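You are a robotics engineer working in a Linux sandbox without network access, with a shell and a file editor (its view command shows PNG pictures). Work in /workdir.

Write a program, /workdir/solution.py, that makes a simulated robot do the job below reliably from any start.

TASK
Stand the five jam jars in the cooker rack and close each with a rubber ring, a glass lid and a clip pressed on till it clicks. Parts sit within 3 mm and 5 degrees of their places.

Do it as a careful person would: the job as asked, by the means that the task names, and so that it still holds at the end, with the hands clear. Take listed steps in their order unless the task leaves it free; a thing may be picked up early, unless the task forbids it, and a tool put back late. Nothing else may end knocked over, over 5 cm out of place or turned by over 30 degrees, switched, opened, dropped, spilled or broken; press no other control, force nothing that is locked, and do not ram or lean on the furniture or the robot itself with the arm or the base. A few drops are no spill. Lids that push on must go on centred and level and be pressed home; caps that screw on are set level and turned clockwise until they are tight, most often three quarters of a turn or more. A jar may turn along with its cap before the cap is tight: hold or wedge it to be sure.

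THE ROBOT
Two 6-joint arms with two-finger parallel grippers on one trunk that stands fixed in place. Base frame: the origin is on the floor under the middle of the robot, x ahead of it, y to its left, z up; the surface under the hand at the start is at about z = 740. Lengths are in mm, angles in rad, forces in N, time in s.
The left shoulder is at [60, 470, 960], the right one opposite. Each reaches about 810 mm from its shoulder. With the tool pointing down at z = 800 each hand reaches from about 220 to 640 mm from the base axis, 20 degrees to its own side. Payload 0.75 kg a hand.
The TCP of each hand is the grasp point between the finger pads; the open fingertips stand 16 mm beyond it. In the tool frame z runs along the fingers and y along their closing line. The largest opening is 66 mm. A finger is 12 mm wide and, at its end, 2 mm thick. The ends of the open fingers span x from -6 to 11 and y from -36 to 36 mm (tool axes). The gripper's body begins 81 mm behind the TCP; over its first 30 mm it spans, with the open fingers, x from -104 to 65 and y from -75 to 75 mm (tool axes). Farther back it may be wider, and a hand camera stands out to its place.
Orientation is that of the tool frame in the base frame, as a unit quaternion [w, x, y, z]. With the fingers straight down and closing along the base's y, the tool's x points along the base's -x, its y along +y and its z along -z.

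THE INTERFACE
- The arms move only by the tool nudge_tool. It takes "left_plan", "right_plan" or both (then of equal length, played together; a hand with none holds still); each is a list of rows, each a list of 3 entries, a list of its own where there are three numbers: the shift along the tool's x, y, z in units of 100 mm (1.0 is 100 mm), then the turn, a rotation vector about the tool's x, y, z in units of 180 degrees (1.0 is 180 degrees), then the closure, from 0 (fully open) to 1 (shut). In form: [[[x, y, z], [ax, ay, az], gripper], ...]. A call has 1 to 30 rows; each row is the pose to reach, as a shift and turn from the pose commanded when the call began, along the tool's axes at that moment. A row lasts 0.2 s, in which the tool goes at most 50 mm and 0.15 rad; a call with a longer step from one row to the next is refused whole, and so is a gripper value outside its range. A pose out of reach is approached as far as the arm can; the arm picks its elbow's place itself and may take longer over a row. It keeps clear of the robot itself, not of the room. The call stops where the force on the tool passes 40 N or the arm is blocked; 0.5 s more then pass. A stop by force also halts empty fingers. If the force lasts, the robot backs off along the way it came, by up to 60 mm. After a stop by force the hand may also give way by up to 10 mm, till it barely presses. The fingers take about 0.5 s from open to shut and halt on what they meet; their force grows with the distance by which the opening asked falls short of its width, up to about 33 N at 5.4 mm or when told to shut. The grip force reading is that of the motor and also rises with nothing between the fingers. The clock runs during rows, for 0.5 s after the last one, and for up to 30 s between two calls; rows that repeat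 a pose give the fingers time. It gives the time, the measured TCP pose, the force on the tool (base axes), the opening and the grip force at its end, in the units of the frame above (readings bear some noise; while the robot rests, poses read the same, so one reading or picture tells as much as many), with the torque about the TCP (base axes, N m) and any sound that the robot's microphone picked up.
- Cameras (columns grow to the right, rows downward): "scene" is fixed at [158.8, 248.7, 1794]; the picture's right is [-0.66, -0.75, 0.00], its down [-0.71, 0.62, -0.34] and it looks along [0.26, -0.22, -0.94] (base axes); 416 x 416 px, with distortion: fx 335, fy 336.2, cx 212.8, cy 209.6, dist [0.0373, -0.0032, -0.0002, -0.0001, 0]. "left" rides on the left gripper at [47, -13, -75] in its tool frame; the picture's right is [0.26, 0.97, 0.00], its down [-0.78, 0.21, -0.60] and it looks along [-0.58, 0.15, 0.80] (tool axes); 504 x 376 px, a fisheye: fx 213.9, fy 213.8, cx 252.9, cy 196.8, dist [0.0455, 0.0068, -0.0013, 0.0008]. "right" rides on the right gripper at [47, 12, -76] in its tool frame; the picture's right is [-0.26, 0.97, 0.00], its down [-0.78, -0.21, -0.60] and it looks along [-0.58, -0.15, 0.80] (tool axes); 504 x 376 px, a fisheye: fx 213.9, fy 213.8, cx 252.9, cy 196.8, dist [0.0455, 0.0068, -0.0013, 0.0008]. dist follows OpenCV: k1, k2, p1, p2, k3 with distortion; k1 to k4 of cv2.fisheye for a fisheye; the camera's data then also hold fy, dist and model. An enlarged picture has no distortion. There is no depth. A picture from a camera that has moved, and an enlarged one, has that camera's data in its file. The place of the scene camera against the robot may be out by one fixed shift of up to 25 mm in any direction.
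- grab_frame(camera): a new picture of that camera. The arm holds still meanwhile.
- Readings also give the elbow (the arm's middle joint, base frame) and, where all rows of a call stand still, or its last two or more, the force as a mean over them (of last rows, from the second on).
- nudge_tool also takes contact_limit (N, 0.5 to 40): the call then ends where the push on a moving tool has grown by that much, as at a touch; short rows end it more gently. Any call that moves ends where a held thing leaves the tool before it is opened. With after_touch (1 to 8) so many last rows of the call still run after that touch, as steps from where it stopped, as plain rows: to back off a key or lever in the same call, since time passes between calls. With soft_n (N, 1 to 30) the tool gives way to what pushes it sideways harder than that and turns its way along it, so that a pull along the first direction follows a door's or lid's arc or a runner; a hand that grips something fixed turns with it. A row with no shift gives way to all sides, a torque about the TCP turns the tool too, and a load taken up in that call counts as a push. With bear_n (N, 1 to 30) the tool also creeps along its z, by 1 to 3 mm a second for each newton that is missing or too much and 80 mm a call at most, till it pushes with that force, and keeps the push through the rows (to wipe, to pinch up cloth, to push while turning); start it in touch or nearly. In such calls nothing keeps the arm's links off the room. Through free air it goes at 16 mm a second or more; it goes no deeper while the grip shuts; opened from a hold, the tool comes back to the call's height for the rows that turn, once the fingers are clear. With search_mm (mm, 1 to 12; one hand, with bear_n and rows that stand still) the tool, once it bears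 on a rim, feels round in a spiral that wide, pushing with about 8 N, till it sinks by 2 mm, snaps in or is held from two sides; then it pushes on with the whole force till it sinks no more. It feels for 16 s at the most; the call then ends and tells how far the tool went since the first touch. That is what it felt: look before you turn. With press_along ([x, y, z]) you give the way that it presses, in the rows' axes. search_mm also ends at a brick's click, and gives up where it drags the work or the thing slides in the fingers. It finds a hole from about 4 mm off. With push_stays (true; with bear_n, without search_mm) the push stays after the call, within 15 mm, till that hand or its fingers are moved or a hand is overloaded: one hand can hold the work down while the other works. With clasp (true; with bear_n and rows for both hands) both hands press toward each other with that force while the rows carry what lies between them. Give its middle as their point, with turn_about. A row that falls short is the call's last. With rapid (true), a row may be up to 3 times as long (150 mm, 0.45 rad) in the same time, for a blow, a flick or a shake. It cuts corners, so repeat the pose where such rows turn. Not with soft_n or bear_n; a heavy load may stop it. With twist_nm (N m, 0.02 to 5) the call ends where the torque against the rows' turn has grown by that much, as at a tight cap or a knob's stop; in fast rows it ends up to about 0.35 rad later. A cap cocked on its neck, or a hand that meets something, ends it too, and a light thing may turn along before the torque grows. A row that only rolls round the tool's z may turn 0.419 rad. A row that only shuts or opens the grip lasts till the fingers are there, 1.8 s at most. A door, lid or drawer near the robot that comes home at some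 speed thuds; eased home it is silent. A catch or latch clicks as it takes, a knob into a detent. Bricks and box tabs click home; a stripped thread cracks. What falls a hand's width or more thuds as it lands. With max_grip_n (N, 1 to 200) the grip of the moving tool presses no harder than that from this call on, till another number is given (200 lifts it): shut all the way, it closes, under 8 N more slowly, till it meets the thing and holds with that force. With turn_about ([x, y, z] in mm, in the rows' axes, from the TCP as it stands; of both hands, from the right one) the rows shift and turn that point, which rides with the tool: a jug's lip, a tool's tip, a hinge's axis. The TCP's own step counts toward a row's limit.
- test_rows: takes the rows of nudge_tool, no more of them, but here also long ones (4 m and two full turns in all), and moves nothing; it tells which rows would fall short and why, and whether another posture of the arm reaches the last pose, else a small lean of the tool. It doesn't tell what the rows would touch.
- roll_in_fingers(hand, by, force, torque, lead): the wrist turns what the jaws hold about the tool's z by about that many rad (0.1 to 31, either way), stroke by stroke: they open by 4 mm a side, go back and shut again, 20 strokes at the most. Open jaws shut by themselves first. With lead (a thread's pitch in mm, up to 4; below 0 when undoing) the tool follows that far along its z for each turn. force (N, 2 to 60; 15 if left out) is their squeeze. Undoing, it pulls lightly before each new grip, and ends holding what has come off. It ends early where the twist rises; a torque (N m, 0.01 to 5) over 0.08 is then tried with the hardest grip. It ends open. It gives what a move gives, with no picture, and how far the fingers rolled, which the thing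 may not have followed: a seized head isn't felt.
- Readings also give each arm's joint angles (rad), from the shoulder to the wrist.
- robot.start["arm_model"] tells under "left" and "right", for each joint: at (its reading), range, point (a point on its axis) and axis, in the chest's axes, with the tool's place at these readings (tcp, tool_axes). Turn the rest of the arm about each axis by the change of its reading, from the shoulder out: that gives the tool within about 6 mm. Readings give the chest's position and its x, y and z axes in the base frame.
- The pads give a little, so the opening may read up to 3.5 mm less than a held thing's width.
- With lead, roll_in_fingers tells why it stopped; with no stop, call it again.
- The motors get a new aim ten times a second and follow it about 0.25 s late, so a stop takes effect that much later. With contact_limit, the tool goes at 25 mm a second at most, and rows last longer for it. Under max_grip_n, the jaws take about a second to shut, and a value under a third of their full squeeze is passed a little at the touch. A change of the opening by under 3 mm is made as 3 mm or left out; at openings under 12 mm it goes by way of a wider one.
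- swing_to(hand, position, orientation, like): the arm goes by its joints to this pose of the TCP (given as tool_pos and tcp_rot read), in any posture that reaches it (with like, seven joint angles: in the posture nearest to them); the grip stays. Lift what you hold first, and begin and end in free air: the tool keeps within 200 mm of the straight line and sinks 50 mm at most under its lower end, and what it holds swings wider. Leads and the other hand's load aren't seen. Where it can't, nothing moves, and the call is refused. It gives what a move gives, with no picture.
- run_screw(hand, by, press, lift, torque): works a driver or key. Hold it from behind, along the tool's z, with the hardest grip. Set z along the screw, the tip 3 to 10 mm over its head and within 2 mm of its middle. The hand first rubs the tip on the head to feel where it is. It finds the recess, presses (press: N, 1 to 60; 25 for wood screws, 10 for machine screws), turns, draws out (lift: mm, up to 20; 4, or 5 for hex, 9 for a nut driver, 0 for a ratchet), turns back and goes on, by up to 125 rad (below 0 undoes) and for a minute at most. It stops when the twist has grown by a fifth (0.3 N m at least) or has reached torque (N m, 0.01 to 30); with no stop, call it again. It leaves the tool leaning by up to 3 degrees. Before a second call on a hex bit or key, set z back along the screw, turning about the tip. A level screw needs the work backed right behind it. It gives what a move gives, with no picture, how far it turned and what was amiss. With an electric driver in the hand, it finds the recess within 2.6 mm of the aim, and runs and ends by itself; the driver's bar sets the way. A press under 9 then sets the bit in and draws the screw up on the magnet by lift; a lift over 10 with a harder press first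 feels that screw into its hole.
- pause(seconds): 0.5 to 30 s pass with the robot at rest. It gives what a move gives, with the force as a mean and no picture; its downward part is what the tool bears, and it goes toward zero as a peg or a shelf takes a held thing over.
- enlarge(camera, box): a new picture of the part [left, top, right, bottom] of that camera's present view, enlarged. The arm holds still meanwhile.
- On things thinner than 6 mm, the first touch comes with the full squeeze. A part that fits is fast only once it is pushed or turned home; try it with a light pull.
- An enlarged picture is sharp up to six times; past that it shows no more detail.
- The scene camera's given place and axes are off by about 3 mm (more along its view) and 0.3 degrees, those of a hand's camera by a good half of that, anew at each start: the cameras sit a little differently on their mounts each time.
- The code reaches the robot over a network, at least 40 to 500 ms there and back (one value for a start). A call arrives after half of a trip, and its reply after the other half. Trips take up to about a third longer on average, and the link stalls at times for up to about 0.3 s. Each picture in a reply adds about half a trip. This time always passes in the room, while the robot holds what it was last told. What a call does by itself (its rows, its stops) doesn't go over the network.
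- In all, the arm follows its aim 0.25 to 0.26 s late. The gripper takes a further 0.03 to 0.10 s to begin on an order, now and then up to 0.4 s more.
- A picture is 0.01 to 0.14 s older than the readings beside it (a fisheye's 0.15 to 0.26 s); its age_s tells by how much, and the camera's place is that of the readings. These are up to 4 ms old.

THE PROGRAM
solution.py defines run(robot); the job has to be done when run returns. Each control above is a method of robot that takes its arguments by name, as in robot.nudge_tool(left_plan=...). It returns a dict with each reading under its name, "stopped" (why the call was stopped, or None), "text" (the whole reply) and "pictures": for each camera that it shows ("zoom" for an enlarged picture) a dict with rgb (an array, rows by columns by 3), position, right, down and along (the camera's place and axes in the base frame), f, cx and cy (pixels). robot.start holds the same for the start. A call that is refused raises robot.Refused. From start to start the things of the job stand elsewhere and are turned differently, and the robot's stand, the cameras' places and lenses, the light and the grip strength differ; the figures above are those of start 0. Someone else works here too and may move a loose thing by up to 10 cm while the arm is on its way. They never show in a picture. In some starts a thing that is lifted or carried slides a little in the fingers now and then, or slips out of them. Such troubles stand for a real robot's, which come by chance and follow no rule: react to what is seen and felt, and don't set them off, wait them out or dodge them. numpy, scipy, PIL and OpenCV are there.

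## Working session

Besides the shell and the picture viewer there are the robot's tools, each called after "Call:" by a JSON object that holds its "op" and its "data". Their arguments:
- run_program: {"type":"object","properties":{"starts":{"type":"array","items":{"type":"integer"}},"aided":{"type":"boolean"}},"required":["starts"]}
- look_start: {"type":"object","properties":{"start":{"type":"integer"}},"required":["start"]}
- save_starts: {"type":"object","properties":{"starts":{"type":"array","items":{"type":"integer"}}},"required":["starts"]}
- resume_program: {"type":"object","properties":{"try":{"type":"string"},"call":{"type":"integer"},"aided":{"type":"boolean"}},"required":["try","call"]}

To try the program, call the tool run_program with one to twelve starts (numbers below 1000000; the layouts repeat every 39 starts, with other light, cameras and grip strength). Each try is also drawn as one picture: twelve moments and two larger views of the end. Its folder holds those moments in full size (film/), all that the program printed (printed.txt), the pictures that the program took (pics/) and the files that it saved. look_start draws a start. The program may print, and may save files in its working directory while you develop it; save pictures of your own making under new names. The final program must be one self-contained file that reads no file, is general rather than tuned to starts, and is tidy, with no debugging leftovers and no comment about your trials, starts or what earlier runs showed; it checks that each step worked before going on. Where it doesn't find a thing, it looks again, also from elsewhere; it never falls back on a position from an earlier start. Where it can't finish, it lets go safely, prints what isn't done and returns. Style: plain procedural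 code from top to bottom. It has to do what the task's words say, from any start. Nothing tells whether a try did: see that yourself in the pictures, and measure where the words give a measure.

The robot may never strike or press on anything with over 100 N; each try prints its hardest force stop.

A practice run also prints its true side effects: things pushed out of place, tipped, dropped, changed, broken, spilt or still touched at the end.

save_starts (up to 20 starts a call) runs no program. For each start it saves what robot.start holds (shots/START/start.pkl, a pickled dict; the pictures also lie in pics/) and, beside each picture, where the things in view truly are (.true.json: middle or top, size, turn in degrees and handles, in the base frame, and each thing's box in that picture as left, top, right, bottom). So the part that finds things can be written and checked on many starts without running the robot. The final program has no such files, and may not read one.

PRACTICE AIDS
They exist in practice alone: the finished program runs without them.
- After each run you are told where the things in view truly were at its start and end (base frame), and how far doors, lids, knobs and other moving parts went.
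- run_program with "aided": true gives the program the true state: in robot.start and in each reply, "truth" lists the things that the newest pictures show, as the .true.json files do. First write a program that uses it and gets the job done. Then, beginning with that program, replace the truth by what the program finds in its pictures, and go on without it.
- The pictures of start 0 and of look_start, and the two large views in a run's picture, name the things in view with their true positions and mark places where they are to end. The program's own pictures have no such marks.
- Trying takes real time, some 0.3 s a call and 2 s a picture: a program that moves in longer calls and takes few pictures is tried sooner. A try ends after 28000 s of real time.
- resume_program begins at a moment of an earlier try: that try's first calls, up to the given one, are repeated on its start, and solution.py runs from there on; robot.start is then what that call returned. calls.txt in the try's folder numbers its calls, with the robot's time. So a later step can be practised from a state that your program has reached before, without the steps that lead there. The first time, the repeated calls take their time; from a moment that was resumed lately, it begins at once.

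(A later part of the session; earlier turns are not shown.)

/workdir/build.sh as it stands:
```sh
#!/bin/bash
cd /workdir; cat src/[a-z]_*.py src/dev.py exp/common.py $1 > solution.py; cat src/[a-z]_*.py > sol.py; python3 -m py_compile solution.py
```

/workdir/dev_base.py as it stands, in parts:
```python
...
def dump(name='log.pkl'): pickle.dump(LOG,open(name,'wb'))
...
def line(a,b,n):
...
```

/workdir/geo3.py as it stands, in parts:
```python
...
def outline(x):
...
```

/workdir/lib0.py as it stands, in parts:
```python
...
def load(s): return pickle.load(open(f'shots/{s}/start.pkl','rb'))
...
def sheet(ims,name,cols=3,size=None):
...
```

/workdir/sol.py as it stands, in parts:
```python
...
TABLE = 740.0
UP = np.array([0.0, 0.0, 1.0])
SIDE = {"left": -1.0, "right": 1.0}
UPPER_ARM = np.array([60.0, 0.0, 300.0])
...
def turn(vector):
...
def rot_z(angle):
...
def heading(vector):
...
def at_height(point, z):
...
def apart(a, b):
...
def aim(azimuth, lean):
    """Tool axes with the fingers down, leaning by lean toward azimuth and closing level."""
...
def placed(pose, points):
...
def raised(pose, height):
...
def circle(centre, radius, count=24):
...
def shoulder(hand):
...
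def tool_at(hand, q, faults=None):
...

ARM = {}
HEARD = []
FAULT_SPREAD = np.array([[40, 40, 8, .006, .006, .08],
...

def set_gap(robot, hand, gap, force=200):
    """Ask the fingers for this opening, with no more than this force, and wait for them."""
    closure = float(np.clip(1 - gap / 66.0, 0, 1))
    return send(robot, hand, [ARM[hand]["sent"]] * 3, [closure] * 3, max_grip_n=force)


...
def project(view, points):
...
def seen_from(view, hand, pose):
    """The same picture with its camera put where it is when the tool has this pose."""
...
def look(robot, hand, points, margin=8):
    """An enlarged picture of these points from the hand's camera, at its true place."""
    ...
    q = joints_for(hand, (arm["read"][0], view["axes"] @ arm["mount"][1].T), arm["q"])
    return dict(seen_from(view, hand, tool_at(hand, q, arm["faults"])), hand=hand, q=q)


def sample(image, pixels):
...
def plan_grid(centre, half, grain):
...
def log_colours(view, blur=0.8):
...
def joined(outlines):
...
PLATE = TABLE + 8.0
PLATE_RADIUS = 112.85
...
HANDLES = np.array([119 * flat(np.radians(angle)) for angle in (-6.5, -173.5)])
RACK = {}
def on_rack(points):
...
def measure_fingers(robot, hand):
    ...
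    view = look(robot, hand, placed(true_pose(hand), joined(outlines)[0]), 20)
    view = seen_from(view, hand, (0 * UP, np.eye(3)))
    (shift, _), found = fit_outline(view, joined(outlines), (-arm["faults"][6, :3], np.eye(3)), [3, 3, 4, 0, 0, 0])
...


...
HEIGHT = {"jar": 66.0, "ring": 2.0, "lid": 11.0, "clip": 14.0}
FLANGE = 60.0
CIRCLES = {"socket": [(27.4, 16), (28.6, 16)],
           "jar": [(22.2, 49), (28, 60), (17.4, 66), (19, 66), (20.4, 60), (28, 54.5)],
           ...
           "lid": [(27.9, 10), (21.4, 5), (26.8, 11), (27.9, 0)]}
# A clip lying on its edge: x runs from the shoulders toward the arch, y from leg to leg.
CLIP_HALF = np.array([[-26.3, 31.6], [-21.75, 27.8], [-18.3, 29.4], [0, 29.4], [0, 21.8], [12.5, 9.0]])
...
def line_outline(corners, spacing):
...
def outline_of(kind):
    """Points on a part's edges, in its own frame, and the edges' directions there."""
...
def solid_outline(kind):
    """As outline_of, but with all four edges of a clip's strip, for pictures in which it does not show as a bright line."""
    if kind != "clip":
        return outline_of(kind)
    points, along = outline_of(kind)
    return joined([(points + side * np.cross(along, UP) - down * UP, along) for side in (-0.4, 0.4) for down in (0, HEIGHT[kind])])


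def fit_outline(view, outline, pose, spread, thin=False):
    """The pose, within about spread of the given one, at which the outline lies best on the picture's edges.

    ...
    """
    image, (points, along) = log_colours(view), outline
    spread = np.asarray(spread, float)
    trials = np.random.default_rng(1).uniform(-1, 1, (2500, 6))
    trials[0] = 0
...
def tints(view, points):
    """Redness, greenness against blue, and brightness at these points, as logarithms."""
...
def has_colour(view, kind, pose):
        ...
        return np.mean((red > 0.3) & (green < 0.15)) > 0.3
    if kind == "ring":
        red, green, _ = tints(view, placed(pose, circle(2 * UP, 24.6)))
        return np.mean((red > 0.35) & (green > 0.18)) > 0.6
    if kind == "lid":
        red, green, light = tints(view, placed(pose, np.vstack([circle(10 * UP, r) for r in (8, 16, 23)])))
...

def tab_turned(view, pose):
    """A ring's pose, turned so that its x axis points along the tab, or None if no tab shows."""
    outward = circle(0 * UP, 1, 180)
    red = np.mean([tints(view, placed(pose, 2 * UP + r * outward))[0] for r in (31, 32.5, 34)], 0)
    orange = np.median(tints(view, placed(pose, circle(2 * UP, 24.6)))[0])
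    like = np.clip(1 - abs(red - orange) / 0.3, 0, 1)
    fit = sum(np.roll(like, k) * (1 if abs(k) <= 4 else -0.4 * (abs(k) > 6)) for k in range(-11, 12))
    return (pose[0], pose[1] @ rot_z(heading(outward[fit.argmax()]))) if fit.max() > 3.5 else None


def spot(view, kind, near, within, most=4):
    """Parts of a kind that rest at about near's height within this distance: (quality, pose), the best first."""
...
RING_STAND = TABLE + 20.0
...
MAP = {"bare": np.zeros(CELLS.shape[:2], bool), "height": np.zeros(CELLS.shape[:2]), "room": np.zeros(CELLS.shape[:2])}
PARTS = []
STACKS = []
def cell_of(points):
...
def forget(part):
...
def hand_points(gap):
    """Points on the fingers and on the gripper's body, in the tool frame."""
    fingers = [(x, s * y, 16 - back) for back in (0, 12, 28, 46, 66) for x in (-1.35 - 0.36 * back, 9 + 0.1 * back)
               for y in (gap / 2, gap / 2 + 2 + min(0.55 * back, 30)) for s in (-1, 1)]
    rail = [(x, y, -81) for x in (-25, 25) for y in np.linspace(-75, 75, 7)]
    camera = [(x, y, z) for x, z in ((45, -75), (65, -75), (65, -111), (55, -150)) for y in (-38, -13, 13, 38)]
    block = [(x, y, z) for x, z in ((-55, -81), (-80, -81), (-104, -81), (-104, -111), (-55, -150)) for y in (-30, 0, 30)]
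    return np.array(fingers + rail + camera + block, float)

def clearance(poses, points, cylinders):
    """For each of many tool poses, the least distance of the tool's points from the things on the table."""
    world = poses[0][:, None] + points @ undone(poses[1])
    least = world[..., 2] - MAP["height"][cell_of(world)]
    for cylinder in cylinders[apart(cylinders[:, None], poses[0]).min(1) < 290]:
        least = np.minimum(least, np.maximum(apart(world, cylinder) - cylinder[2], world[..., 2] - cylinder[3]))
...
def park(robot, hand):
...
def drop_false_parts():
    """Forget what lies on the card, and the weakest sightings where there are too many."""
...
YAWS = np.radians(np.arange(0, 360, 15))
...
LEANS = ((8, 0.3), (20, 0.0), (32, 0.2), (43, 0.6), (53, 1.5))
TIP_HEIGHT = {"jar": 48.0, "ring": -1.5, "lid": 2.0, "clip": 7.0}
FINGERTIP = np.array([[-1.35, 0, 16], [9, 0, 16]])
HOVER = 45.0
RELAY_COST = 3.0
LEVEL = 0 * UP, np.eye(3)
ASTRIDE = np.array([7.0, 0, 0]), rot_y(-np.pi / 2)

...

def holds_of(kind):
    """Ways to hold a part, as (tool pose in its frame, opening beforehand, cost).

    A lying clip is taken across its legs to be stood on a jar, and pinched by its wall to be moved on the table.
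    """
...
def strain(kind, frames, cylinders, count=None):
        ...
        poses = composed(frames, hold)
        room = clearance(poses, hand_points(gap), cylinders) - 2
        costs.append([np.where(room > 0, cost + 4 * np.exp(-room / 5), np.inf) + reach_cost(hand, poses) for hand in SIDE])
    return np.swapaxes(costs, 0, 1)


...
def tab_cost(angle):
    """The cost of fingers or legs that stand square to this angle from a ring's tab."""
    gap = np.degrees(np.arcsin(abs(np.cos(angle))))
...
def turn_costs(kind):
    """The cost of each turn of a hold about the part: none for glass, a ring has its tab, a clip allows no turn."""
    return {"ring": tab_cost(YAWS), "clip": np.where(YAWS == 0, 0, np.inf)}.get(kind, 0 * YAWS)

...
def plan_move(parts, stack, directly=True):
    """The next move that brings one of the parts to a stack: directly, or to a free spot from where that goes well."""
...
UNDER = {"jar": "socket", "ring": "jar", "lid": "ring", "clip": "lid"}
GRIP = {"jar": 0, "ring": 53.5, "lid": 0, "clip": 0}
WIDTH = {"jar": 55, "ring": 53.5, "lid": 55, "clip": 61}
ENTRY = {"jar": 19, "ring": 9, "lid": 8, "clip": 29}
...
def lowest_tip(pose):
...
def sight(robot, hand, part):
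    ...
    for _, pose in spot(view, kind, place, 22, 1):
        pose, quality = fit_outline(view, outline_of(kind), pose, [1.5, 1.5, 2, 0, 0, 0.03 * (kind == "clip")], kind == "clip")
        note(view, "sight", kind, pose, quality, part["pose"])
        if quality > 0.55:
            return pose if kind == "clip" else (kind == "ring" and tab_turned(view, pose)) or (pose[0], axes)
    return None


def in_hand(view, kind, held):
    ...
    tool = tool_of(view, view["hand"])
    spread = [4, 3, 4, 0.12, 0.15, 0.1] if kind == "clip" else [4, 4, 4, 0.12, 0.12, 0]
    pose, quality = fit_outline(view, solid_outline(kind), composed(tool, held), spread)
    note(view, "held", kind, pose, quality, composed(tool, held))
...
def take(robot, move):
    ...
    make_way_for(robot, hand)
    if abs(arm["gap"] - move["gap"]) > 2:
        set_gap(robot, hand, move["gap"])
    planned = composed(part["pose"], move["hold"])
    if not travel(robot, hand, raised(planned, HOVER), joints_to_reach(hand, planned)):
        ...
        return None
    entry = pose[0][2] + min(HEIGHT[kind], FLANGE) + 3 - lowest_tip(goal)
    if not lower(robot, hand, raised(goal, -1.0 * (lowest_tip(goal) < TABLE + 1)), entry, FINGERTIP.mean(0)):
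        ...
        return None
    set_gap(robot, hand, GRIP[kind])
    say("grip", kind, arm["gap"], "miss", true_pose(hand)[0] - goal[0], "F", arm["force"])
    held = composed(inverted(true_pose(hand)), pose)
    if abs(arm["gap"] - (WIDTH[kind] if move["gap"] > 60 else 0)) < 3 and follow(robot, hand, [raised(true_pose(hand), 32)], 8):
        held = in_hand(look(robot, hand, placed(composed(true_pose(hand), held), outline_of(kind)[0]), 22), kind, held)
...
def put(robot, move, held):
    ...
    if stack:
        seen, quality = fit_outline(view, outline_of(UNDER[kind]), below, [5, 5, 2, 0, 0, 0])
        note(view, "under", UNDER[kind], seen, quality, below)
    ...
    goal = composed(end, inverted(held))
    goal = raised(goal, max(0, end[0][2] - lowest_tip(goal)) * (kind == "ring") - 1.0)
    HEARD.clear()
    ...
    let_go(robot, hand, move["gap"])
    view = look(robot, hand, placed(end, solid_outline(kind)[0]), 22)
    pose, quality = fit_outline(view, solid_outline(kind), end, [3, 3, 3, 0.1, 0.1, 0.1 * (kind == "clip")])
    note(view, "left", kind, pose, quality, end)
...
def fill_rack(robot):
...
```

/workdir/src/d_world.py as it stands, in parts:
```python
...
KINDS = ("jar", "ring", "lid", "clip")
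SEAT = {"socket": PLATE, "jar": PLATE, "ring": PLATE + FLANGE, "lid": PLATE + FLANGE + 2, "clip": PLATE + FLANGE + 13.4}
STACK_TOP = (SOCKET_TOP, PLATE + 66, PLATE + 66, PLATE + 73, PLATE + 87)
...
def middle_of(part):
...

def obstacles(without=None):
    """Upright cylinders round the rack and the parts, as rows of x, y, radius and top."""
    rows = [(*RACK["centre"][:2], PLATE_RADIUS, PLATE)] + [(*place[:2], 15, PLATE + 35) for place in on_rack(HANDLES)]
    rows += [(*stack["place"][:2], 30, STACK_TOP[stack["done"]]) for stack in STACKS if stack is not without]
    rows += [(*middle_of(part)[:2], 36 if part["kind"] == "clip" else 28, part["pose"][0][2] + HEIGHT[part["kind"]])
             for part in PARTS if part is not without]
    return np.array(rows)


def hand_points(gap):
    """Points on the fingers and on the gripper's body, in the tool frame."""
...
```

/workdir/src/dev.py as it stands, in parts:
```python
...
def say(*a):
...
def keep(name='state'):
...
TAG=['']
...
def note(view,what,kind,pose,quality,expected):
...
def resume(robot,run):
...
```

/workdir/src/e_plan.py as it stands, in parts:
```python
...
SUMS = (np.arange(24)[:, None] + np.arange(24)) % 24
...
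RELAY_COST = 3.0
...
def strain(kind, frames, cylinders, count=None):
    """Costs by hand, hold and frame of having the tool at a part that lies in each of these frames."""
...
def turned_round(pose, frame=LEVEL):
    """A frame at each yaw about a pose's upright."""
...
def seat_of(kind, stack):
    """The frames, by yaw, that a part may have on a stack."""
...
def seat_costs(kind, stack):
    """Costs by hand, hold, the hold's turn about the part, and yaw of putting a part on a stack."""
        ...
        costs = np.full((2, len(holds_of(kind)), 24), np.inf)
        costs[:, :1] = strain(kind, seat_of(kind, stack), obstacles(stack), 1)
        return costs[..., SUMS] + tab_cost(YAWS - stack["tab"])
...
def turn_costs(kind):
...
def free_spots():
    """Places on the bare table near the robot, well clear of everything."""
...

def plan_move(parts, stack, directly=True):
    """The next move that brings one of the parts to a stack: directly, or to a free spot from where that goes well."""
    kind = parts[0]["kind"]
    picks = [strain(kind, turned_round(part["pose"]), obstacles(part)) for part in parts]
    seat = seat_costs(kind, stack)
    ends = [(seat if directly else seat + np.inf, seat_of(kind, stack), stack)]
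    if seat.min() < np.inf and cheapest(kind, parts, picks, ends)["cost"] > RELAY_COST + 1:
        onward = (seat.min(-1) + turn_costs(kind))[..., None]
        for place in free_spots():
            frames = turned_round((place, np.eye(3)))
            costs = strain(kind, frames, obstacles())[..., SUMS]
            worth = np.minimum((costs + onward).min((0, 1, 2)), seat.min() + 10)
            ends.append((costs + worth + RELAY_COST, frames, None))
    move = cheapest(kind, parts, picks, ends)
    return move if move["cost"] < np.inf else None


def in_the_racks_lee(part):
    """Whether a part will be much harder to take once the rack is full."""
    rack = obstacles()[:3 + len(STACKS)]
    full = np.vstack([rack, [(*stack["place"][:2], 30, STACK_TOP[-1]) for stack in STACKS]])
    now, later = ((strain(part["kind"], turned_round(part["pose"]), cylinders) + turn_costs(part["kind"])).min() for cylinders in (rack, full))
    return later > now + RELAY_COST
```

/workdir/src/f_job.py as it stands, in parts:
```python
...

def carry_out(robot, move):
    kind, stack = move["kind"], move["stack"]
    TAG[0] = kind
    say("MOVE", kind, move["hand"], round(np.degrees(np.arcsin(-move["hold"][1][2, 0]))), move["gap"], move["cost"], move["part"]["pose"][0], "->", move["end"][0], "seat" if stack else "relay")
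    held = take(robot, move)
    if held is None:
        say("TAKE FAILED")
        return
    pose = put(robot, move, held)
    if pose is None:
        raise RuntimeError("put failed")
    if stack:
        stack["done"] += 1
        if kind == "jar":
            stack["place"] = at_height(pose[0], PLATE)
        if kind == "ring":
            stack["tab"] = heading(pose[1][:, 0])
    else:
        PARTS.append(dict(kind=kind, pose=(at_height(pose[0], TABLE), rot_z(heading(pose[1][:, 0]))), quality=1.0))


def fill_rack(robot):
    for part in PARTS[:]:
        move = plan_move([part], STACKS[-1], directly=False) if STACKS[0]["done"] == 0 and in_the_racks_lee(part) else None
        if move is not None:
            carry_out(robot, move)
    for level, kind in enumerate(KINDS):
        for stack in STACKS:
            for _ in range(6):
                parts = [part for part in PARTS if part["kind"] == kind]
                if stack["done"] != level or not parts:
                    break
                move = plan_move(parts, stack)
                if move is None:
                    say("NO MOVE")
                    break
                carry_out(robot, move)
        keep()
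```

View /workdir/v/a.png

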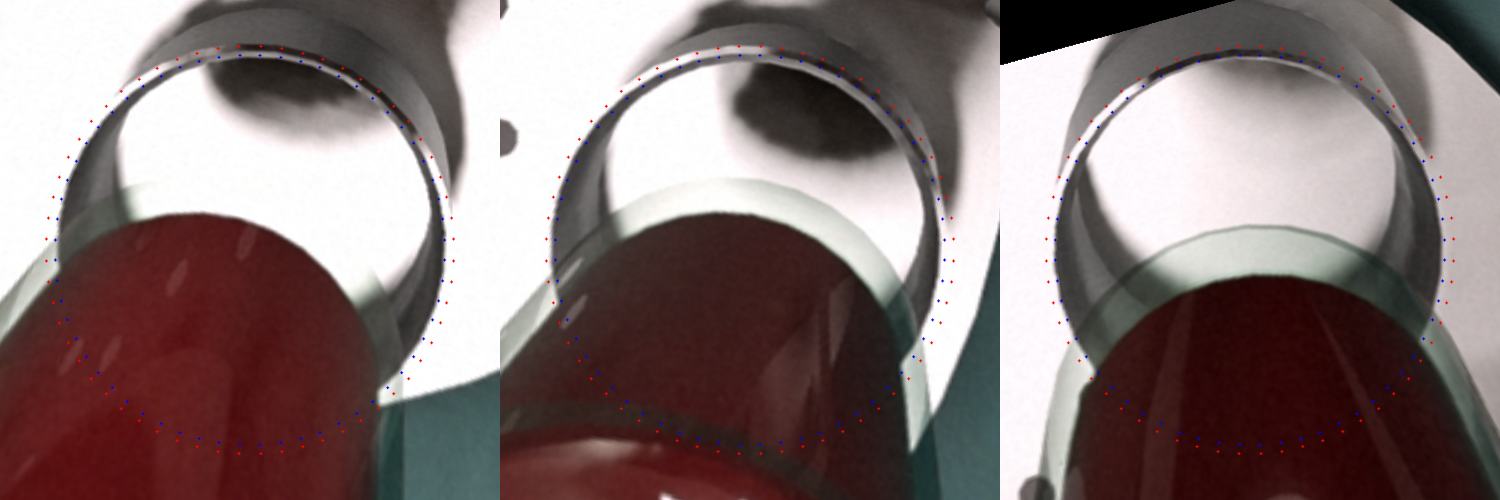

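```bash
cd /workdir; python3 - <<'E'
def sub(f,a,b):
    s=open(f).read(); assert s.count(a)==1,(f,a,s.count(a)); open(f,'w').write(s.replace(a,b))
C='src/c_parts.py'
sub(C,'"socket": [(27.4, 16), (28.6, 16)]','"socket": [(27.0, 16), (28.2, 16)]')
sub(C,'''# A clip lying''','''TAB_LINE = np.array([[27.1, 7, 2], [34.5, 5.5, 2], [36, 4, 2], [36, -4, 2], [34.5, -5.5, 2], [27.1, -7, 2]])
# A clip lying''')
sub(C,'''    """As outline_of, but with all four edges of a clip's strip, for pictures in which it does not show as a bright line."""
    if kind != "clip":
        return outline_of(kind)
    points, along = outline_of(kind)
''','''    """As outline_of, but with a ring's tab, and with all four edges of a clip's strip instead of one bright line."""
    points, along = outline_of(kind)
    if kind == "ring":
        return joined([(points[3:69], along[3:69]), (points[72:], along[72:]), line_outline(TAB_LINE, 1.0)])
    if kind != "clip":
        return points, along
''')
sub(C,'''    image, (points, along) = log_colours(view), outline
    spread = np.asarray(spread, float)
''','''    image, spread = log_colours(view), np.asarray(spread, float)
    image[view["fingers"] > 0] = np.nan
    in_sight = sample(view["fingers"], project(view, placed(pose, outline[0]))[None])[0] != 1
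    points, along = (part[in_sight] for part in outline)
    if len(points) < 15:
        return pose, 0.0
''')
s=open(C).read(); a=s.index('def tab_turned'); b=s.index('def spot')
s=s[:a]+'''def tab_turned(view, pose):
    """A ring's pose, turned so that its x axis points along the tab, which is redder than what lies beside it."""
    outward = circle(0 * UP, 1, 180)
    red = np.mean([tints(view, placed(pose, 2 * UP + r * outward))[0] for r in (31, 32.5, 34)], 0)
    left, tab, right = (np.mean([np.roll(red, k + side) for k in range(-3, 4)], 0) for side in (-11, 0, 11))
    pose = pose[0], pose[1] @ rot_z(heading(outward[(tab - np.maximum(left, right)).argmax()]))
    turned, quality = fit_outline(view, line_outline(TAB_LINE, 0.6), pose, [0, 0, 0, 0, 0, 0.08])
    return turned if quality > 0.5 else None


'''+s[b:]
open(C,'w').write(s)

A='src/a_core.py'
sub(A,'''    return dict(seen_from(view, hand, tool_at(hand, q, arm["faults"])), hand=hand, q=q)
''','''    hidden = np.zeros(view["rgb"].shape[:2], np.float32)
    for finger in finger_points(arm["gap"]).reshape(2, -1, 3):
        cv2.fillConvexPoly(hidden, cv2.convexHull(project(seen_from(view, hand, LEVEL), finger).clip(-9999, 9999).astype(np.int32)), 1)
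    return dict(seen_from(view, hand, tool_at(hand, q, arm["faults"])), hand=hand, q=q, fingers=hidden)
''')
sub(A,'''ARM = {}
''','''def finger_points(gap):
    """Points along the edges of one finger and then the other, in the tool frame."""
    return np.array([(x, s * y, 16 - back) for s in (-1, 1) for back in (0, 12, 28, 46, 66)
                     for x in (-1.35 - 0.36 * back, 9 + 0.1 * back) for y in (gap / 2, gap / 2 + 2 + min(0.55 * back, 30))])


ARM = {}
''')
sub(A,'''SIDE = {''','''LEVEL = 0 * UP, np.eye(3)
SIDE = {''')
sub('src/b_rack.py','view = seen_from(view, hand, (0 * UP, np.eye(3)))','view = dict(seen_from(view, hand, LEVEL), fingers=0 * view["fingers"])')
D='src/d_world.py'
sub(D,'''    fingers = [(x, s * y, 16 - back) for back in (0, 12, 28, 46, 66) for x in (-1.35 - 0.36 * back, 9 + 0.1 * back)
               for y in (gap / 2, gap / 2 + 2 + min(0.55 * back, 30)) for s in (-1, 1)]
''','')
sub(D,'return np.array(fingers + rail + camera + block, float)','return np.vstack([finger_points(gap), rail, camera, block])')
sub(D,'''    least = world[..., 2] - MAP["height"][cell_of(world)]
''','''    ground = np.maximum(MAP["height"][cell_of(world)], TABLE - 0.5)
    least = world[..., 2] - ground + 25 * ((ground < RING_STAND) & (world[..., 2] > ground))
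''')
E_='src/e_plan.py'
sub(E_,'LEVEL = 0 * UP, np.eye(3)\n','')
sub(E_,'{"jar": 48.0, "ring": -1.5, "lid": 2.0, "clip": 7.0}','{"jar": 48.0, "lid": 2.0, "clip": 7.0}')
sub(E_,'''def holds_of(kind):''','''def by_the_tab(lean, depth):
    """A hold on the edges of a ring's tab, with the fingers just clear of the ring and reaching this far below it."""
    axes = aim(np.pi, np.radians(lean))
    out = 29.5 + max(0, 7 * np.tan(np.radians(20 - lean)))
    return np.array([out, 0, (33 - out) * np.tan(np.radians(lean)) - depth]) - axes @ FINGERTIP[0], axes


def holds_of(kind):''')
sub(E_,'''    A lying clip is taken''','''    A ring stays round only when held by its tab.
    A lying clip is taken''')
sub(E_,'''    if kind != "clip":
        return [(tips_at''','''    if kind == "ring":
        return [(by_the_tab(lean, 4), 26, cost) for lean, cost in LEANS] + [(by_the_tab(3, -0.4), 26, 4.0)]
    if kind != "clip":
        return [(tips_at''')
sub(E_,'''        room = clearance(poses, hand_points(gap), cylinders) - 2
''','''        room = clearance(poses, hand_points(gap), cylinders) - 2
        if gap < 66:
            room = np.minimum(room, clearance(raised(poses, HOVER), finger_points(66), cylinders))
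''')
sub(E_,'''    """The cost of each turn of a hold about the part: none for glass, a ring has its tab, a clip allows no turn."""
    return {"ring": tab_cost(YAWS), "clip": np.where(YAWS == 0, 0, np.inf)}.get(kind, 0 * YAWS)''','''    """The cost of each turn of a hold about the part: glass can be taken from any side, a ring or a clip cannot."""
    return np.where((YAWS == 0) | (kind in ("jar", "lid")), 0, np.inf)''')
sub(E_,'"""The cost of fingers or legs that stand square','"""The cost of a clip whose legs stand square')
F='src/f_job.py'
sub(F,'''GRIP = {"jar": 0, "ring": 53.5, "lid": 0, "clip": 0}
WIDTH = {"jar": 55, "ring": 53.5, "lid": 55, "clip": 61}''','''WIDTH = {"jar": 55, "ring": 12, "lid": 55, "clip": 61}''')
sub(F,'''        pose, quality = fit_outline(view, outline_of(kind), pose, [1.5, 1.5, 2, 0, 0, 0.03 * (kind == "clip")], kind == "clip")
        note(view, "sight", kind, pose, quality, part["pose"])
        if quality > 0.55:
            return pose if kind == "clip" else (kind == "ring" and tab_turned(view, pose)) or (pose[0], axes)
''','''        pose, quality = fit_outline(view, outline_of(kind), pose, [1.5, 1.5, 2, 0, 0, 0.03 * (kind == "clip")], kind == "clip")
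        pose = pose if kind == "clip" else tab_turned(view, pose) if kind == "ring" else (pose[0], axes)
        if pose is not None: note(view, "sight", kind, pose, quality, part["pose"])
        if quality > 0.55:
            return pose
''')
sub(F,'''    spread = [4, 3, 4, 0.12, 0.15, 0.1] if kind == "clip" else [4, 4, 4, 0.12, 0.12, 0]
''','''    spread = {"clip": [4, 3, 4, 0.12, 0.15, 0.1], "ring": [1.5, 2.5, 1.5, 0.03, 0.04, 0.06]}.get(kind, [4, 4, 4, 0.12, 0.12, 0])
''')
sub(F,'''    if abs(arm["gap"] - move["gap"]) > 2:
        set_gap(robot, hand, move["gap"])
    planned''','''    if arm["closure"] > 0:
        set_gap(robot, hand, 66)
    planned''')
sub(F,'''    entry = pose[0][2]''','''    if move["gap"] < 66:
        set_gap(robot, hand, move["gap"])
    entry = pose[0][2]''')
sub(F,'set_gap(robot, hand, GRIP[kind])','set_gap(robot, hand, 0)')
sub(F,'''(WIDTH[kind] if move["gap"] > 60 else 0)''','''(WIDTH[kind] if move["gap"] > 20 else 0)''')
sub(F,'[5, 5, 2, 0, 0, 0]','[4, 4, 0, 0, 0, 0]')
sub(F,'''    goal = raised(goal, max(0, end[0][2] - lowest_tip(goal)) * (kind == "ring") - 1.0)''','''    goal = raised(goal, max(-1.0, TABLE - lowest_tip(goal)))''')
sub(F,'''    view = look(robot, hand, placed(end, solid_outline(kind)[0]), 22)
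    pose, quality = fit_outline(view, solid_outline(kind), end, [3, 3, 3, 0.1, 0.1, 0.1 * (kind == "clip")])''','''    if move["gap"] < 66:
        set_gap(robot, hand, 66)
    view = look(robot, hand, placed(end, solid_outline(kind)[0]), 22)
    pose, quality = fit_outline(view, solid_outline(kind), end, [3, 3, 0, 0, 0, 0] if kind == "jar" else [3, 3, 3, 0.1, 0.1, 0.1 * (kind != "lid")])''')
sub(A,'''def set_gap(robot, hand, gap, force=200):
    """Ask the fingers for this opening, with no more than this force, and wait for them."""''','''def set_gap(robot, hand, gap):
    """Ask the fingers for this opening and wait for them."""''')
sub(A,', max_grip_n=force)',')')
E
cat > exp/e8.py <<'E'
def main(robot):
    resume(robot,'0[12][89]_start*'); drop_false_parts(); STACKS.sort(key=lambda s:-s['place'][0]); [s.setdefault('tab',0.) for s in STACKS]
    for p in PARTS:
        if p['kind']=='ring' and p['pose'][1][0,0]==1: p['pose']=(p['pose'][0],rot_z(np.pi))
    fill_rack(robot); park(robot,'left'); park(robot,'right')
E
./build.sh exp/e8.py; cat > t16.py <<'E'
import pickle,sys,glob
from sol import *
from lib0 import *
from t14 import state
np.set_printoptions(precision=1,suppress=True,linewidth=200)
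for s in range(10):
    d=f'runs/018_start{s}'; n=state(d); V=[v for v in pickle.load(open(d+'/views.pkl','rb')) if v['tag']=='survey']; out=[]
    for p in PARTS:
        if p['kind']!='ring': continue
        res=[]
        for v in V:
            px=project(v,p['pose'][0])
            if (px>60).all() and (px<v['rgb'].shape[1::-1]-np.array(60)).all():
                v['fingers']=np.zeros(v['rgb'].shape[:2],np.float32)
                pose,q=fit_outline(v,outline_of('ring'),p['pose'],[3,3,0,0,0,0]); t=tab_turned(v,pose) if q>.6 else 0
                if t!=0: res.append(None if t is None else int(np.degrees(heading(t[1][:,0]))%360))
                if t: p['pose']=(p['pose'][0],t[1])
        out.append(res)
    print(s,out)
    pickle.dump((ARM,RACK,PARTS,STACKS,MAP,n),open(f'{d}/state_{n}.pkl','wb'))
E
OMP_NUM_THREADS=1 timeout 500 python3 t16.py
```

```text
0 [[197, 44, 52], [142, 143, 143], [163, 163], [303, 183, None], [217]]
1 [[202, 201], [146, 148, 146], [310, 188, 187], [166, 167], [221]]
2 [[199, 42, 50], [164, 163], [184, 183], [144], [217]]
3 [[199, 200, 55], [145, 146], [165], [219, 219], [185, 185]]
4 [[153, 154, 221, 153], [188], [134, 133], [208, 207], [173]]
5 [[219, 219], [200, 199], [145, 145, 145, None], [164, 165], [185, 185]]
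6 [[205, 205, 230], [189, 304], [224, 225], [151, 151], [171]]
7 [[199, 200], [145, 145, 146, 145], [218, 219, 219], [165], [185, 185, 184]]
8 [[50], [142], [None, 163, 162], [None, 216], [300, 182]]
9 [[147, 146, 63], [202, 46], [220, 221], [166, 165], [185, 187]]
```

```bash
cd /workdir; cat > t17.py <<'E'
import pickle,sys,glob
from sol import *
from lib0 import *
from t14 import state
ims=[]
for s,i in ((0,0),(0,3),(8,0),(8,2),(6,0),(9,0)):
    d=f'runs/018_start{s}'; n=state(d); V=[v for v in pickle.load(open(d+'/views.pkl','rb')) if v['tag']=='survey']; out=[]
    p=[p for p in PARTS if p['kind']=='ring'][i]
    for v in V:
        px=project(v,p['pose'][0])
        if (px>60).all() and (px<v['rgb'].shape[1::-1]-np.array(60)).all():
            v['fingers']=np.zeros(v['rgb'].shape[:2],np.float32)
            pose,q=fit_outline(v,outline_of('ring'),p['pose'],[3,3,0,0,0,0]); t=tab_turned(v,pose) if q>.6 else 0
            if t==0: continue
            im=np.nan_to_num(sample(v['rgb'].astype(np.float32),project(v,plan_grid(pose[0]+2*UP,50,.5)))).astype(np.uint8)
            if t:
                for q in placed(t,line_outline(TAB_LINE,2)[0])-pose[0]: cv2.circle(im,(int((q[1]+50)*2),int((q[0]+50)*2)),1,(0,0,255),-1)
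            ims.append(im)
sheet(ims,'a',8,200)
E
OMP_NUM_THREADS=1 timeout 500 python3 t17.py
```

```text
(no output)
```

View /workdir/v/a.png

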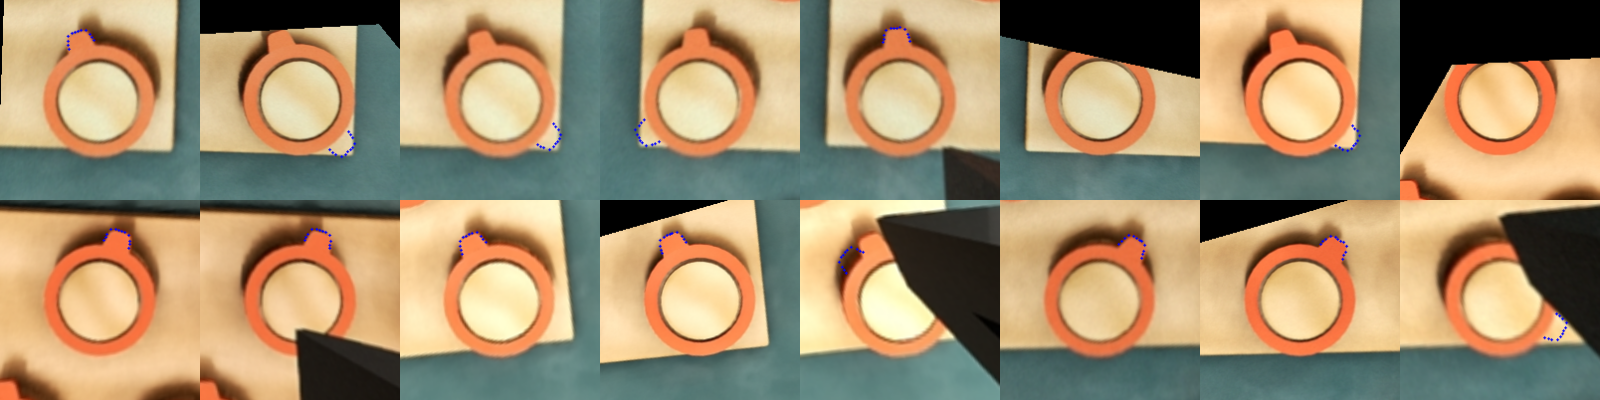

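```bash
cd /workdir; python3 - <<'E'
def sub(f,a,b):
    s=open(f).read(); assert s.count(a)==1,(f,a,s.count(a)); open(f,'w').write(s.replace(a,b))
C='src/c_parts.py'
sub(C,'''    left, tab, right = (np.mean([np.roll(red, k + side) for k in range(-3, 4)], 0) for side in (-11, 0, 11))
''','''    red = np.maximum(red, np.median(tints(view, placed(pose, circle(2 * UP, 24.6)))[0]) - 0.25)
    left, tab, right = (np.mean([np.roll(red, k + side) for k in range(-3, 4)], 0) for side in (-11, 0, 11))
''')
sub(C,'return turned if quality > 0.5 else None','return turned if quality > 0.5 and (tab - np.maximum(left, right)).max() > 0.05 else None')
E
./build.sh exp/e8.py; OMP_NUM_THREADS=1 timeout 500 python3 t16.py; cat > t15b.py <<'E'
import pickle,sys,glob,time
from sol import *
from t14 import state
def show(m):
    return f"{m['hand'][0].upper()}{np.degrees(np.arcsin(-m['hold'][1][2,0])):.0f}:{m['cost']:.1f}"+(f"@{np.degrees(heading(m['end'][1][:,0])):.0f}" if m['stack'] else f">({m['end'][0][0]:.0f},{m['end'][0][1]:.0f})")
for d in sys.argv[1:]:
    state('runs/'+d); drop_false_parts(); STACKS.sort(key=lambda s:-s['place'][0]); [st.update(tab=0,done=1) for st in STACKS]
    PARTS[:]=[p for p in PARTS if p['kind']!='jar']; out=[]; t=time.time()
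    for st in STACKS:
        for _ in range(3):
            m=plan_move([p for p in PARTS if p['kind']=='ring'],st)
            if m is None: out.append('NONE'); break
            out.append(show(m))
            if m['stack']: forget(m['part']); st['done']+=1; break
            m['part']['pose']=m['end']
        out.append('|')
    print(d,RACK['centre'].round(),' '.join(out),f'{time.time()-t:.0f}s',flush=True)
E
OMP_NUM_THREADS=1 timeout 500 python3 t15b.py 018_start{0..9}
```

```text
0 [[198, 199, 199], [142, 144, 143], [164, 163], [183, 183, None], [217]]
1 [[202, 201], [147, 148, 147], [187, 188, 187], [167, 166], [222]]
2 [[199, None, 199], [164, 164], [183, 183], [143], [218]]
3 [[199, 199, 199], [145, 145], [164], [218, 219], [184, 185]]
4 [[153, 154, None, 153], [189], [133, 133], [208, 208], [172]]
5 [[219, 219], [200, 199], [144, 145, 145, 219], [164, 165], [185, 185]]
6 [[206, 205, 230], [190, 189], [225, 225], [151, 151], [171]]
7 [[199, 200], [145, 145, 145, 145], [219, 220, 219], [165], [185, 185, 184]]
8 [[197], [143], [None, 162, 161], [None, 216], [182, 182]]
9 [[147, 146, 217], [202, 201], [220, 221], [166, 165], [186, 186]]
018_start0 [478. -21. 748.] R20:1.4@180 | R20:1.3@-120 | R20:0.6@-75 | R20:0.4@-165 | R20:0.6@-165 | 1s
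018_start1 [510. -63. 748.] R20:0.8@-135 | R20:2.0@-120 | R20:0.7@-120 | R20:0.7@-120 | R20:1.0@-165 | 1s
018_start2 [506.  46. 748.] R32:3.5@-150 | R43:5.5@-120 | R20:0.6@-105 | R20:1.3@-135 | R8:0.7@-150 | 2s
018_start3 [533. 109. 748.] R3:22.1>(450,-280) R3:22.1>(330,-60) R3:22.1>(450,-280) | R3:21.1>(330,-60) L3:9.8@135 | R32:1.5@-150 | R3:20.6>(330,-60) L3:9.2@135 | R20:0.9@-135 | 7s
018_start4 [418. -44. 748.] R20:0.8@180 | R20:0.9@-120 | R20:0.7@-60 | R8:0.7@180 | R8:0.7@-165 | 1s
018_start5 [485. -53. 748.] R20:1.4@180 | R20:0.9@-120 | R8:0.8@-105 | R20:0.3@180 | R20:0.5@180 | 1s
018_start6 [454.  20. 748.] R20:1.5@-120 | R20:0.3@-105 | R32:2.1@-105 | R20:0.3@-135 | R20:0.3@-150 | 1s
018_start7 [494.  64. 748.] R32:3.0@-135 | R43:5.7@-105 | R20:0.4@-120 | R20:1.4@-135 | R20:0.4@-135 | 2s
018_start8 [558. -21. 748.] R32:4.2@-165 | R32:3.6@-135 | R20:0.8@-90 | R20:0.4@-165 | R20:0.1@-165 | 2s
018_start9 [456. 130. 748.] R43:5.7@-120 | R20:0.5@-120 | R3:19.7>(330,20) L3:8.3@105 | R20:0.1@-120 | R32:2.3@-120 | 4s
```

```bash
cd /workdir; python3 - <<'E'
def sub(f,a,b):
    s=open(f).read(); assert s.count(a)==1,(f,a,s.count(a)); open(f,'w').write(s.replace(a,b))
D='src/d_world.py'
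s=open(D).read(); a=s.index('def obstacles'); b=s.index('def hand_points')
s=s[:a]+'''def obstacles(without=None):
    """Upright cylinders round the rack and the parts, as rows of x, y, radius and top, without those at a given place."""
    rows = [(*RACK["centre"][:2], PLATE_RADIUS, PLATE)] + [(*place[:2], 15, PLATE + 35) for place in on_rack(HANDLES)]
    rows += [(*stack["place"][:2], 30, STACK_TOP[stack["done"]]) for stack in STACKS]
    rows += [(*middle_of(part)[:2], 36 if part["kind"] == "clip" else 28, part["pose"][0][2] + HEIGHT[part["kind"]]) for part in PARTS]
    return np.array([row for row in np.array(rows) if without is None or row[2] > 40 or apart(row, without) > 15])


'''+s[b:]
open(D,'w').write(s)
P='src/e_plan.py'
s=open(P).read()
s=s.replace('obstacles(stack)','obstacles(stack["place"])').replace('obstacles(part)','obstacles(part["pose"][0])')
a=s.index('def plan_move'); b=s.index('def in_the_racks_lee')
s=s[:a]+'''def plan_move(parts, stack, directly=True):
    """The next move that brings one of the parts to a stack: directly, or to a place from where that goes well.

    Such a place is a free spot on the table or, for a ring, another open jar.
    """
    kind = parts[0]["kind"]
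    picks = [strain(kind, turned_round(part["pose"]), obstacles(part["pose"][0])) for part in parts]
    seat = seat_costs(kind, stack)
    ends = [(seat if directly else seat + np.inf, seat_of(kind, stack), stack)]
    if seat.min() < np.inf and cheapest(kind, parts, picks, ends)["cost"] > RELAY_COST + 1:
        onward = (seat.min(-1) + turn_costs(kind))[..., None]
        jars = [other for other in STACKS if other["done"] == 1 and other is not stack and not parts_at(other)]
        for place, other in [(at_height(jar["place"], SEAT[kind]), jar) for jar in jars] if kind == "ring" else [(p, None) for p in free_spots()]:
            frames = turned_round((place, np.eye(3)))
            costs = strain(kind, frames, obstacles(place))[..., SUMS]
            worth = np.minimum((costs + onward).min((0, 1, 2)), seat.min() + 10)
            ends.append((costs + worth + RELAY_COST, frames, other))
    move = cheapest(kind, parts, picks, ends)
    return move if move["cost"] < np.inf else None


'''+s[b:]
open(P,'w').write(s)
sub(D,'def obstacles','''def parts_at(stack):
    return [part for part in PARTS if apart(part["pose"][0], stack["place"]) < 35]


def obstacles''')
F='src/f_job.py'
s=open(F).read(); a=s.index('def carry_out')
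s=s[:a]+'''def carry_out(robot, move):
    kind, stack = move["kind"], move["stack"]
    TAG[0] = kind
    say("MOVE", kind, move["hand"], round(np.degrees(np.arcsin(-move["hold"][1][2, 0]))), move["gap"], move["cost"], move["part"]["pose"][0], "->", move["end"][0], "seat" if stack else "relay")
    held = take(robot, move)
    if held is None:
        say("TAKE FAILED")
        return
    pose = put(robot, move, held)
    if pose is None:
        raise RuntimeError("put failed")
    PARTS.append(dict(kind=kind, pose=pose if stack else (at_height(pose[0], TABLE), rot_z(heading(pose[1][:, 0]))), quality=1.0))


def is_seated(part, stack):
    place, axes = part["pose"]
    upright = axes[:, 0 if part["kind"] == "clip" else 2]
    return abs(place[2] - SEAT[part["kind"]]) < 2.5 and upright[2] > np.cos(0.07)


def fill_rack(robot):
    for part in PARTS[:]:
        move = plan_move([part], STACKS[-1], directly=False) if STACKS[0]["done"] == 0 and in_the_racks_lee(part) else None
        if move is not None:
            carry_out(robot, move)
    for level, kind in enumerate(KINDS):
        for stack in sorted(STACKS, key=lambda stack: -apart(stack["place"], shoulder("left" if kind in ("jar", "clip") else "right"))):
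            for _ in range(6):
                parts = parts_at(stack) or [part for part in PARTS if part["kind"] == kind]
                if stack["done"] != level or not parts:
                    break
                if parts_at(stack) and is_seated(parts[0], stack):
                    stack["done"] += 1
                    forget(parts[0])
                    if kind == "jar":
                        stack["place"] = at_height(parts[0]["pose"][0], PLATE)
                    if kind == "ring":
                        stack["tab"] = heading(parts[0]["pose"][1][:, 0])
                    break
                if parts_at(stack):
                    raise RuntimeError("not seated")
                move = plan_move(parts, stack)
                if move is None:
                    say("NO MOVE")
                    break
                carry_out(robot, move)
        keep()
'''
open(F,'w').write(s)
s=open('t15b.py').read()
s=s.replace('for st in STACKS:\n        for _','for st in sorted(STACKS,key=lambda s:-apart(s["place"],shoulder("right"))):\n        for _').replace("if m['stack']: forget","if m['stack'] is st: forget")
open('t15b.py','w').write(s)
E
./build.sh exp/e8.py;  OMP_NUM_THREADS=1 timeout 500 python3 t15b.py 018_start{2,3,7,8,9}
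```

```text
018_start2 [506.  46. 748.] R20:4.1@180 L20:0.6@75 | R32:3.5@-150 | R20:1.2@-135 | R20:0.8@-105 | R8:0.7@-150 | 1s
018_start3 [533. 109. 748.] R32:4.4@-150 L20:0.4@120 | R32:5.7@-150 L32:1.6@165 | R32:4.7@-150 L20:0.3@135 | R32:2.0@-150 | R20:0.9@-135 | 2s
018_start7 [494.  64. 748.] R20:3.7@-165 L20:0.4@105 | R32:3.0@-135 | R20:1.2@-135 | R20:0.5@-120 | R20:0.3@-135 | 1s
018_start8 [558. -21. 748.] R32:3.3@-135 | R32:4.4@-165 | R20:0.3@-165 | R20:0.9@-90 | R20:0.1@-165 | 1s
018_start9 [456. 130. 748.] R20:3.6@-135 L20:0.4@60 | R20:3.8@-135 L20:0.7@120 | R32:2.7@-120 | R20:0.4@-120 | R20:0.2@-120 | 1s
```

Call:
{"op": "resume_program", "data": {"try": "019_start6", "call": 278}}

```text
start 6: the program ran to its end; ended at 929 s after 353 calls; force stops 0; side effects: jam clip is still touched; picture: runs/022_start6/film.png
truly, at the start (base frame, mm): cooker rack middle [467.0, 19.0, 761.0], turned -89.0 degrees; jam jar middle [480.0, 485.0, 773.0], turned -49.0 degrees; rubber ring middle [605.0, -162.0, 761.0], turned -68.0 degrees; glass lid middle [317.0, -168.0, 745.0], turned -137.0 degrees; jam jar middle [751.0, 328.0, 773.0], turned 145.0 degrees; rubber ring middle [609.0, -244.0, 761.0], turned -123.0 degrees; glass lid middle [430.0, -230.0, 745.0], turned -112.0 degrees; jam jar middle [555.0, 235.0, 773.0], turned 65.0 degrees; rubber ring middle [612.0, -333.0, 761.0], turned -83.0 degrees; glass lid middle [390.0, -327.0, 745.0], turned -131.0 degrees; jam jar middle [322.0, 236.0, 773.0], turned 9.0 degrees; rubber ring middle [528.0, -210.0, 761.0], turned -48.0 degrees; glass lid middle [310.0, -1.0, 745.0], turned 179.0 degrees; jam jar middle [444.0, 232.0, 773.0], turned 167.0 degrees; rubber ring middle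 [531.0, -292.0, 761.0], turned -103.0 degrees; glass lid middle [288.0, -338.0, 745.0], turned -141.0 degrees
truly, at the end (base frame, mm): cooker rack middle [467.0, 18.0, 761.0], turned -89.0 degrees; jam jar middle [492.0, -56.0, 781.0], turned 161.0 degrees; rubber ring middle [605.0, -162.0, 761.0], turned -68.0 degrees; glass lid middle [544.0, 21.0, 816.0], turned 118.0 degrees; jam jar middle [408.0, 62.0, 781.0], turned 144.0 degrees; rubber ring middle [492.0, -60.0, 809.0], turned -17.0 degrees; glass lid middle [408.0, 62.0, 816.0], turned -172.0 degrees; jam jar middle [544.0, 20.0, 781.0], turned 5.0 degrees; rubber ring middle [541.0, 18.0, 809.0], turned -48.0 degrees; glass lid middle [493.0, -57.0, 816.0], turned 141.0 degrees; jam jar middle [408.0, -29.0, 781.0], turned -81.0 degrees; rubber ring middle [404.0, 61.0, 809.0], turned -65.0 degrees; glass lid middle [494.0, 90.0, 816.0], turned 178.0 degrees; jam jar middle [492.0, 90.0, 781.0], turned 123.0 degrees; rubber ring middle [491.0, 86.0, 809.0], turned -19.0 degrees; glass lid middle [288.0, -338.0, 745.0], turned -141.0 degrees
EXC
```

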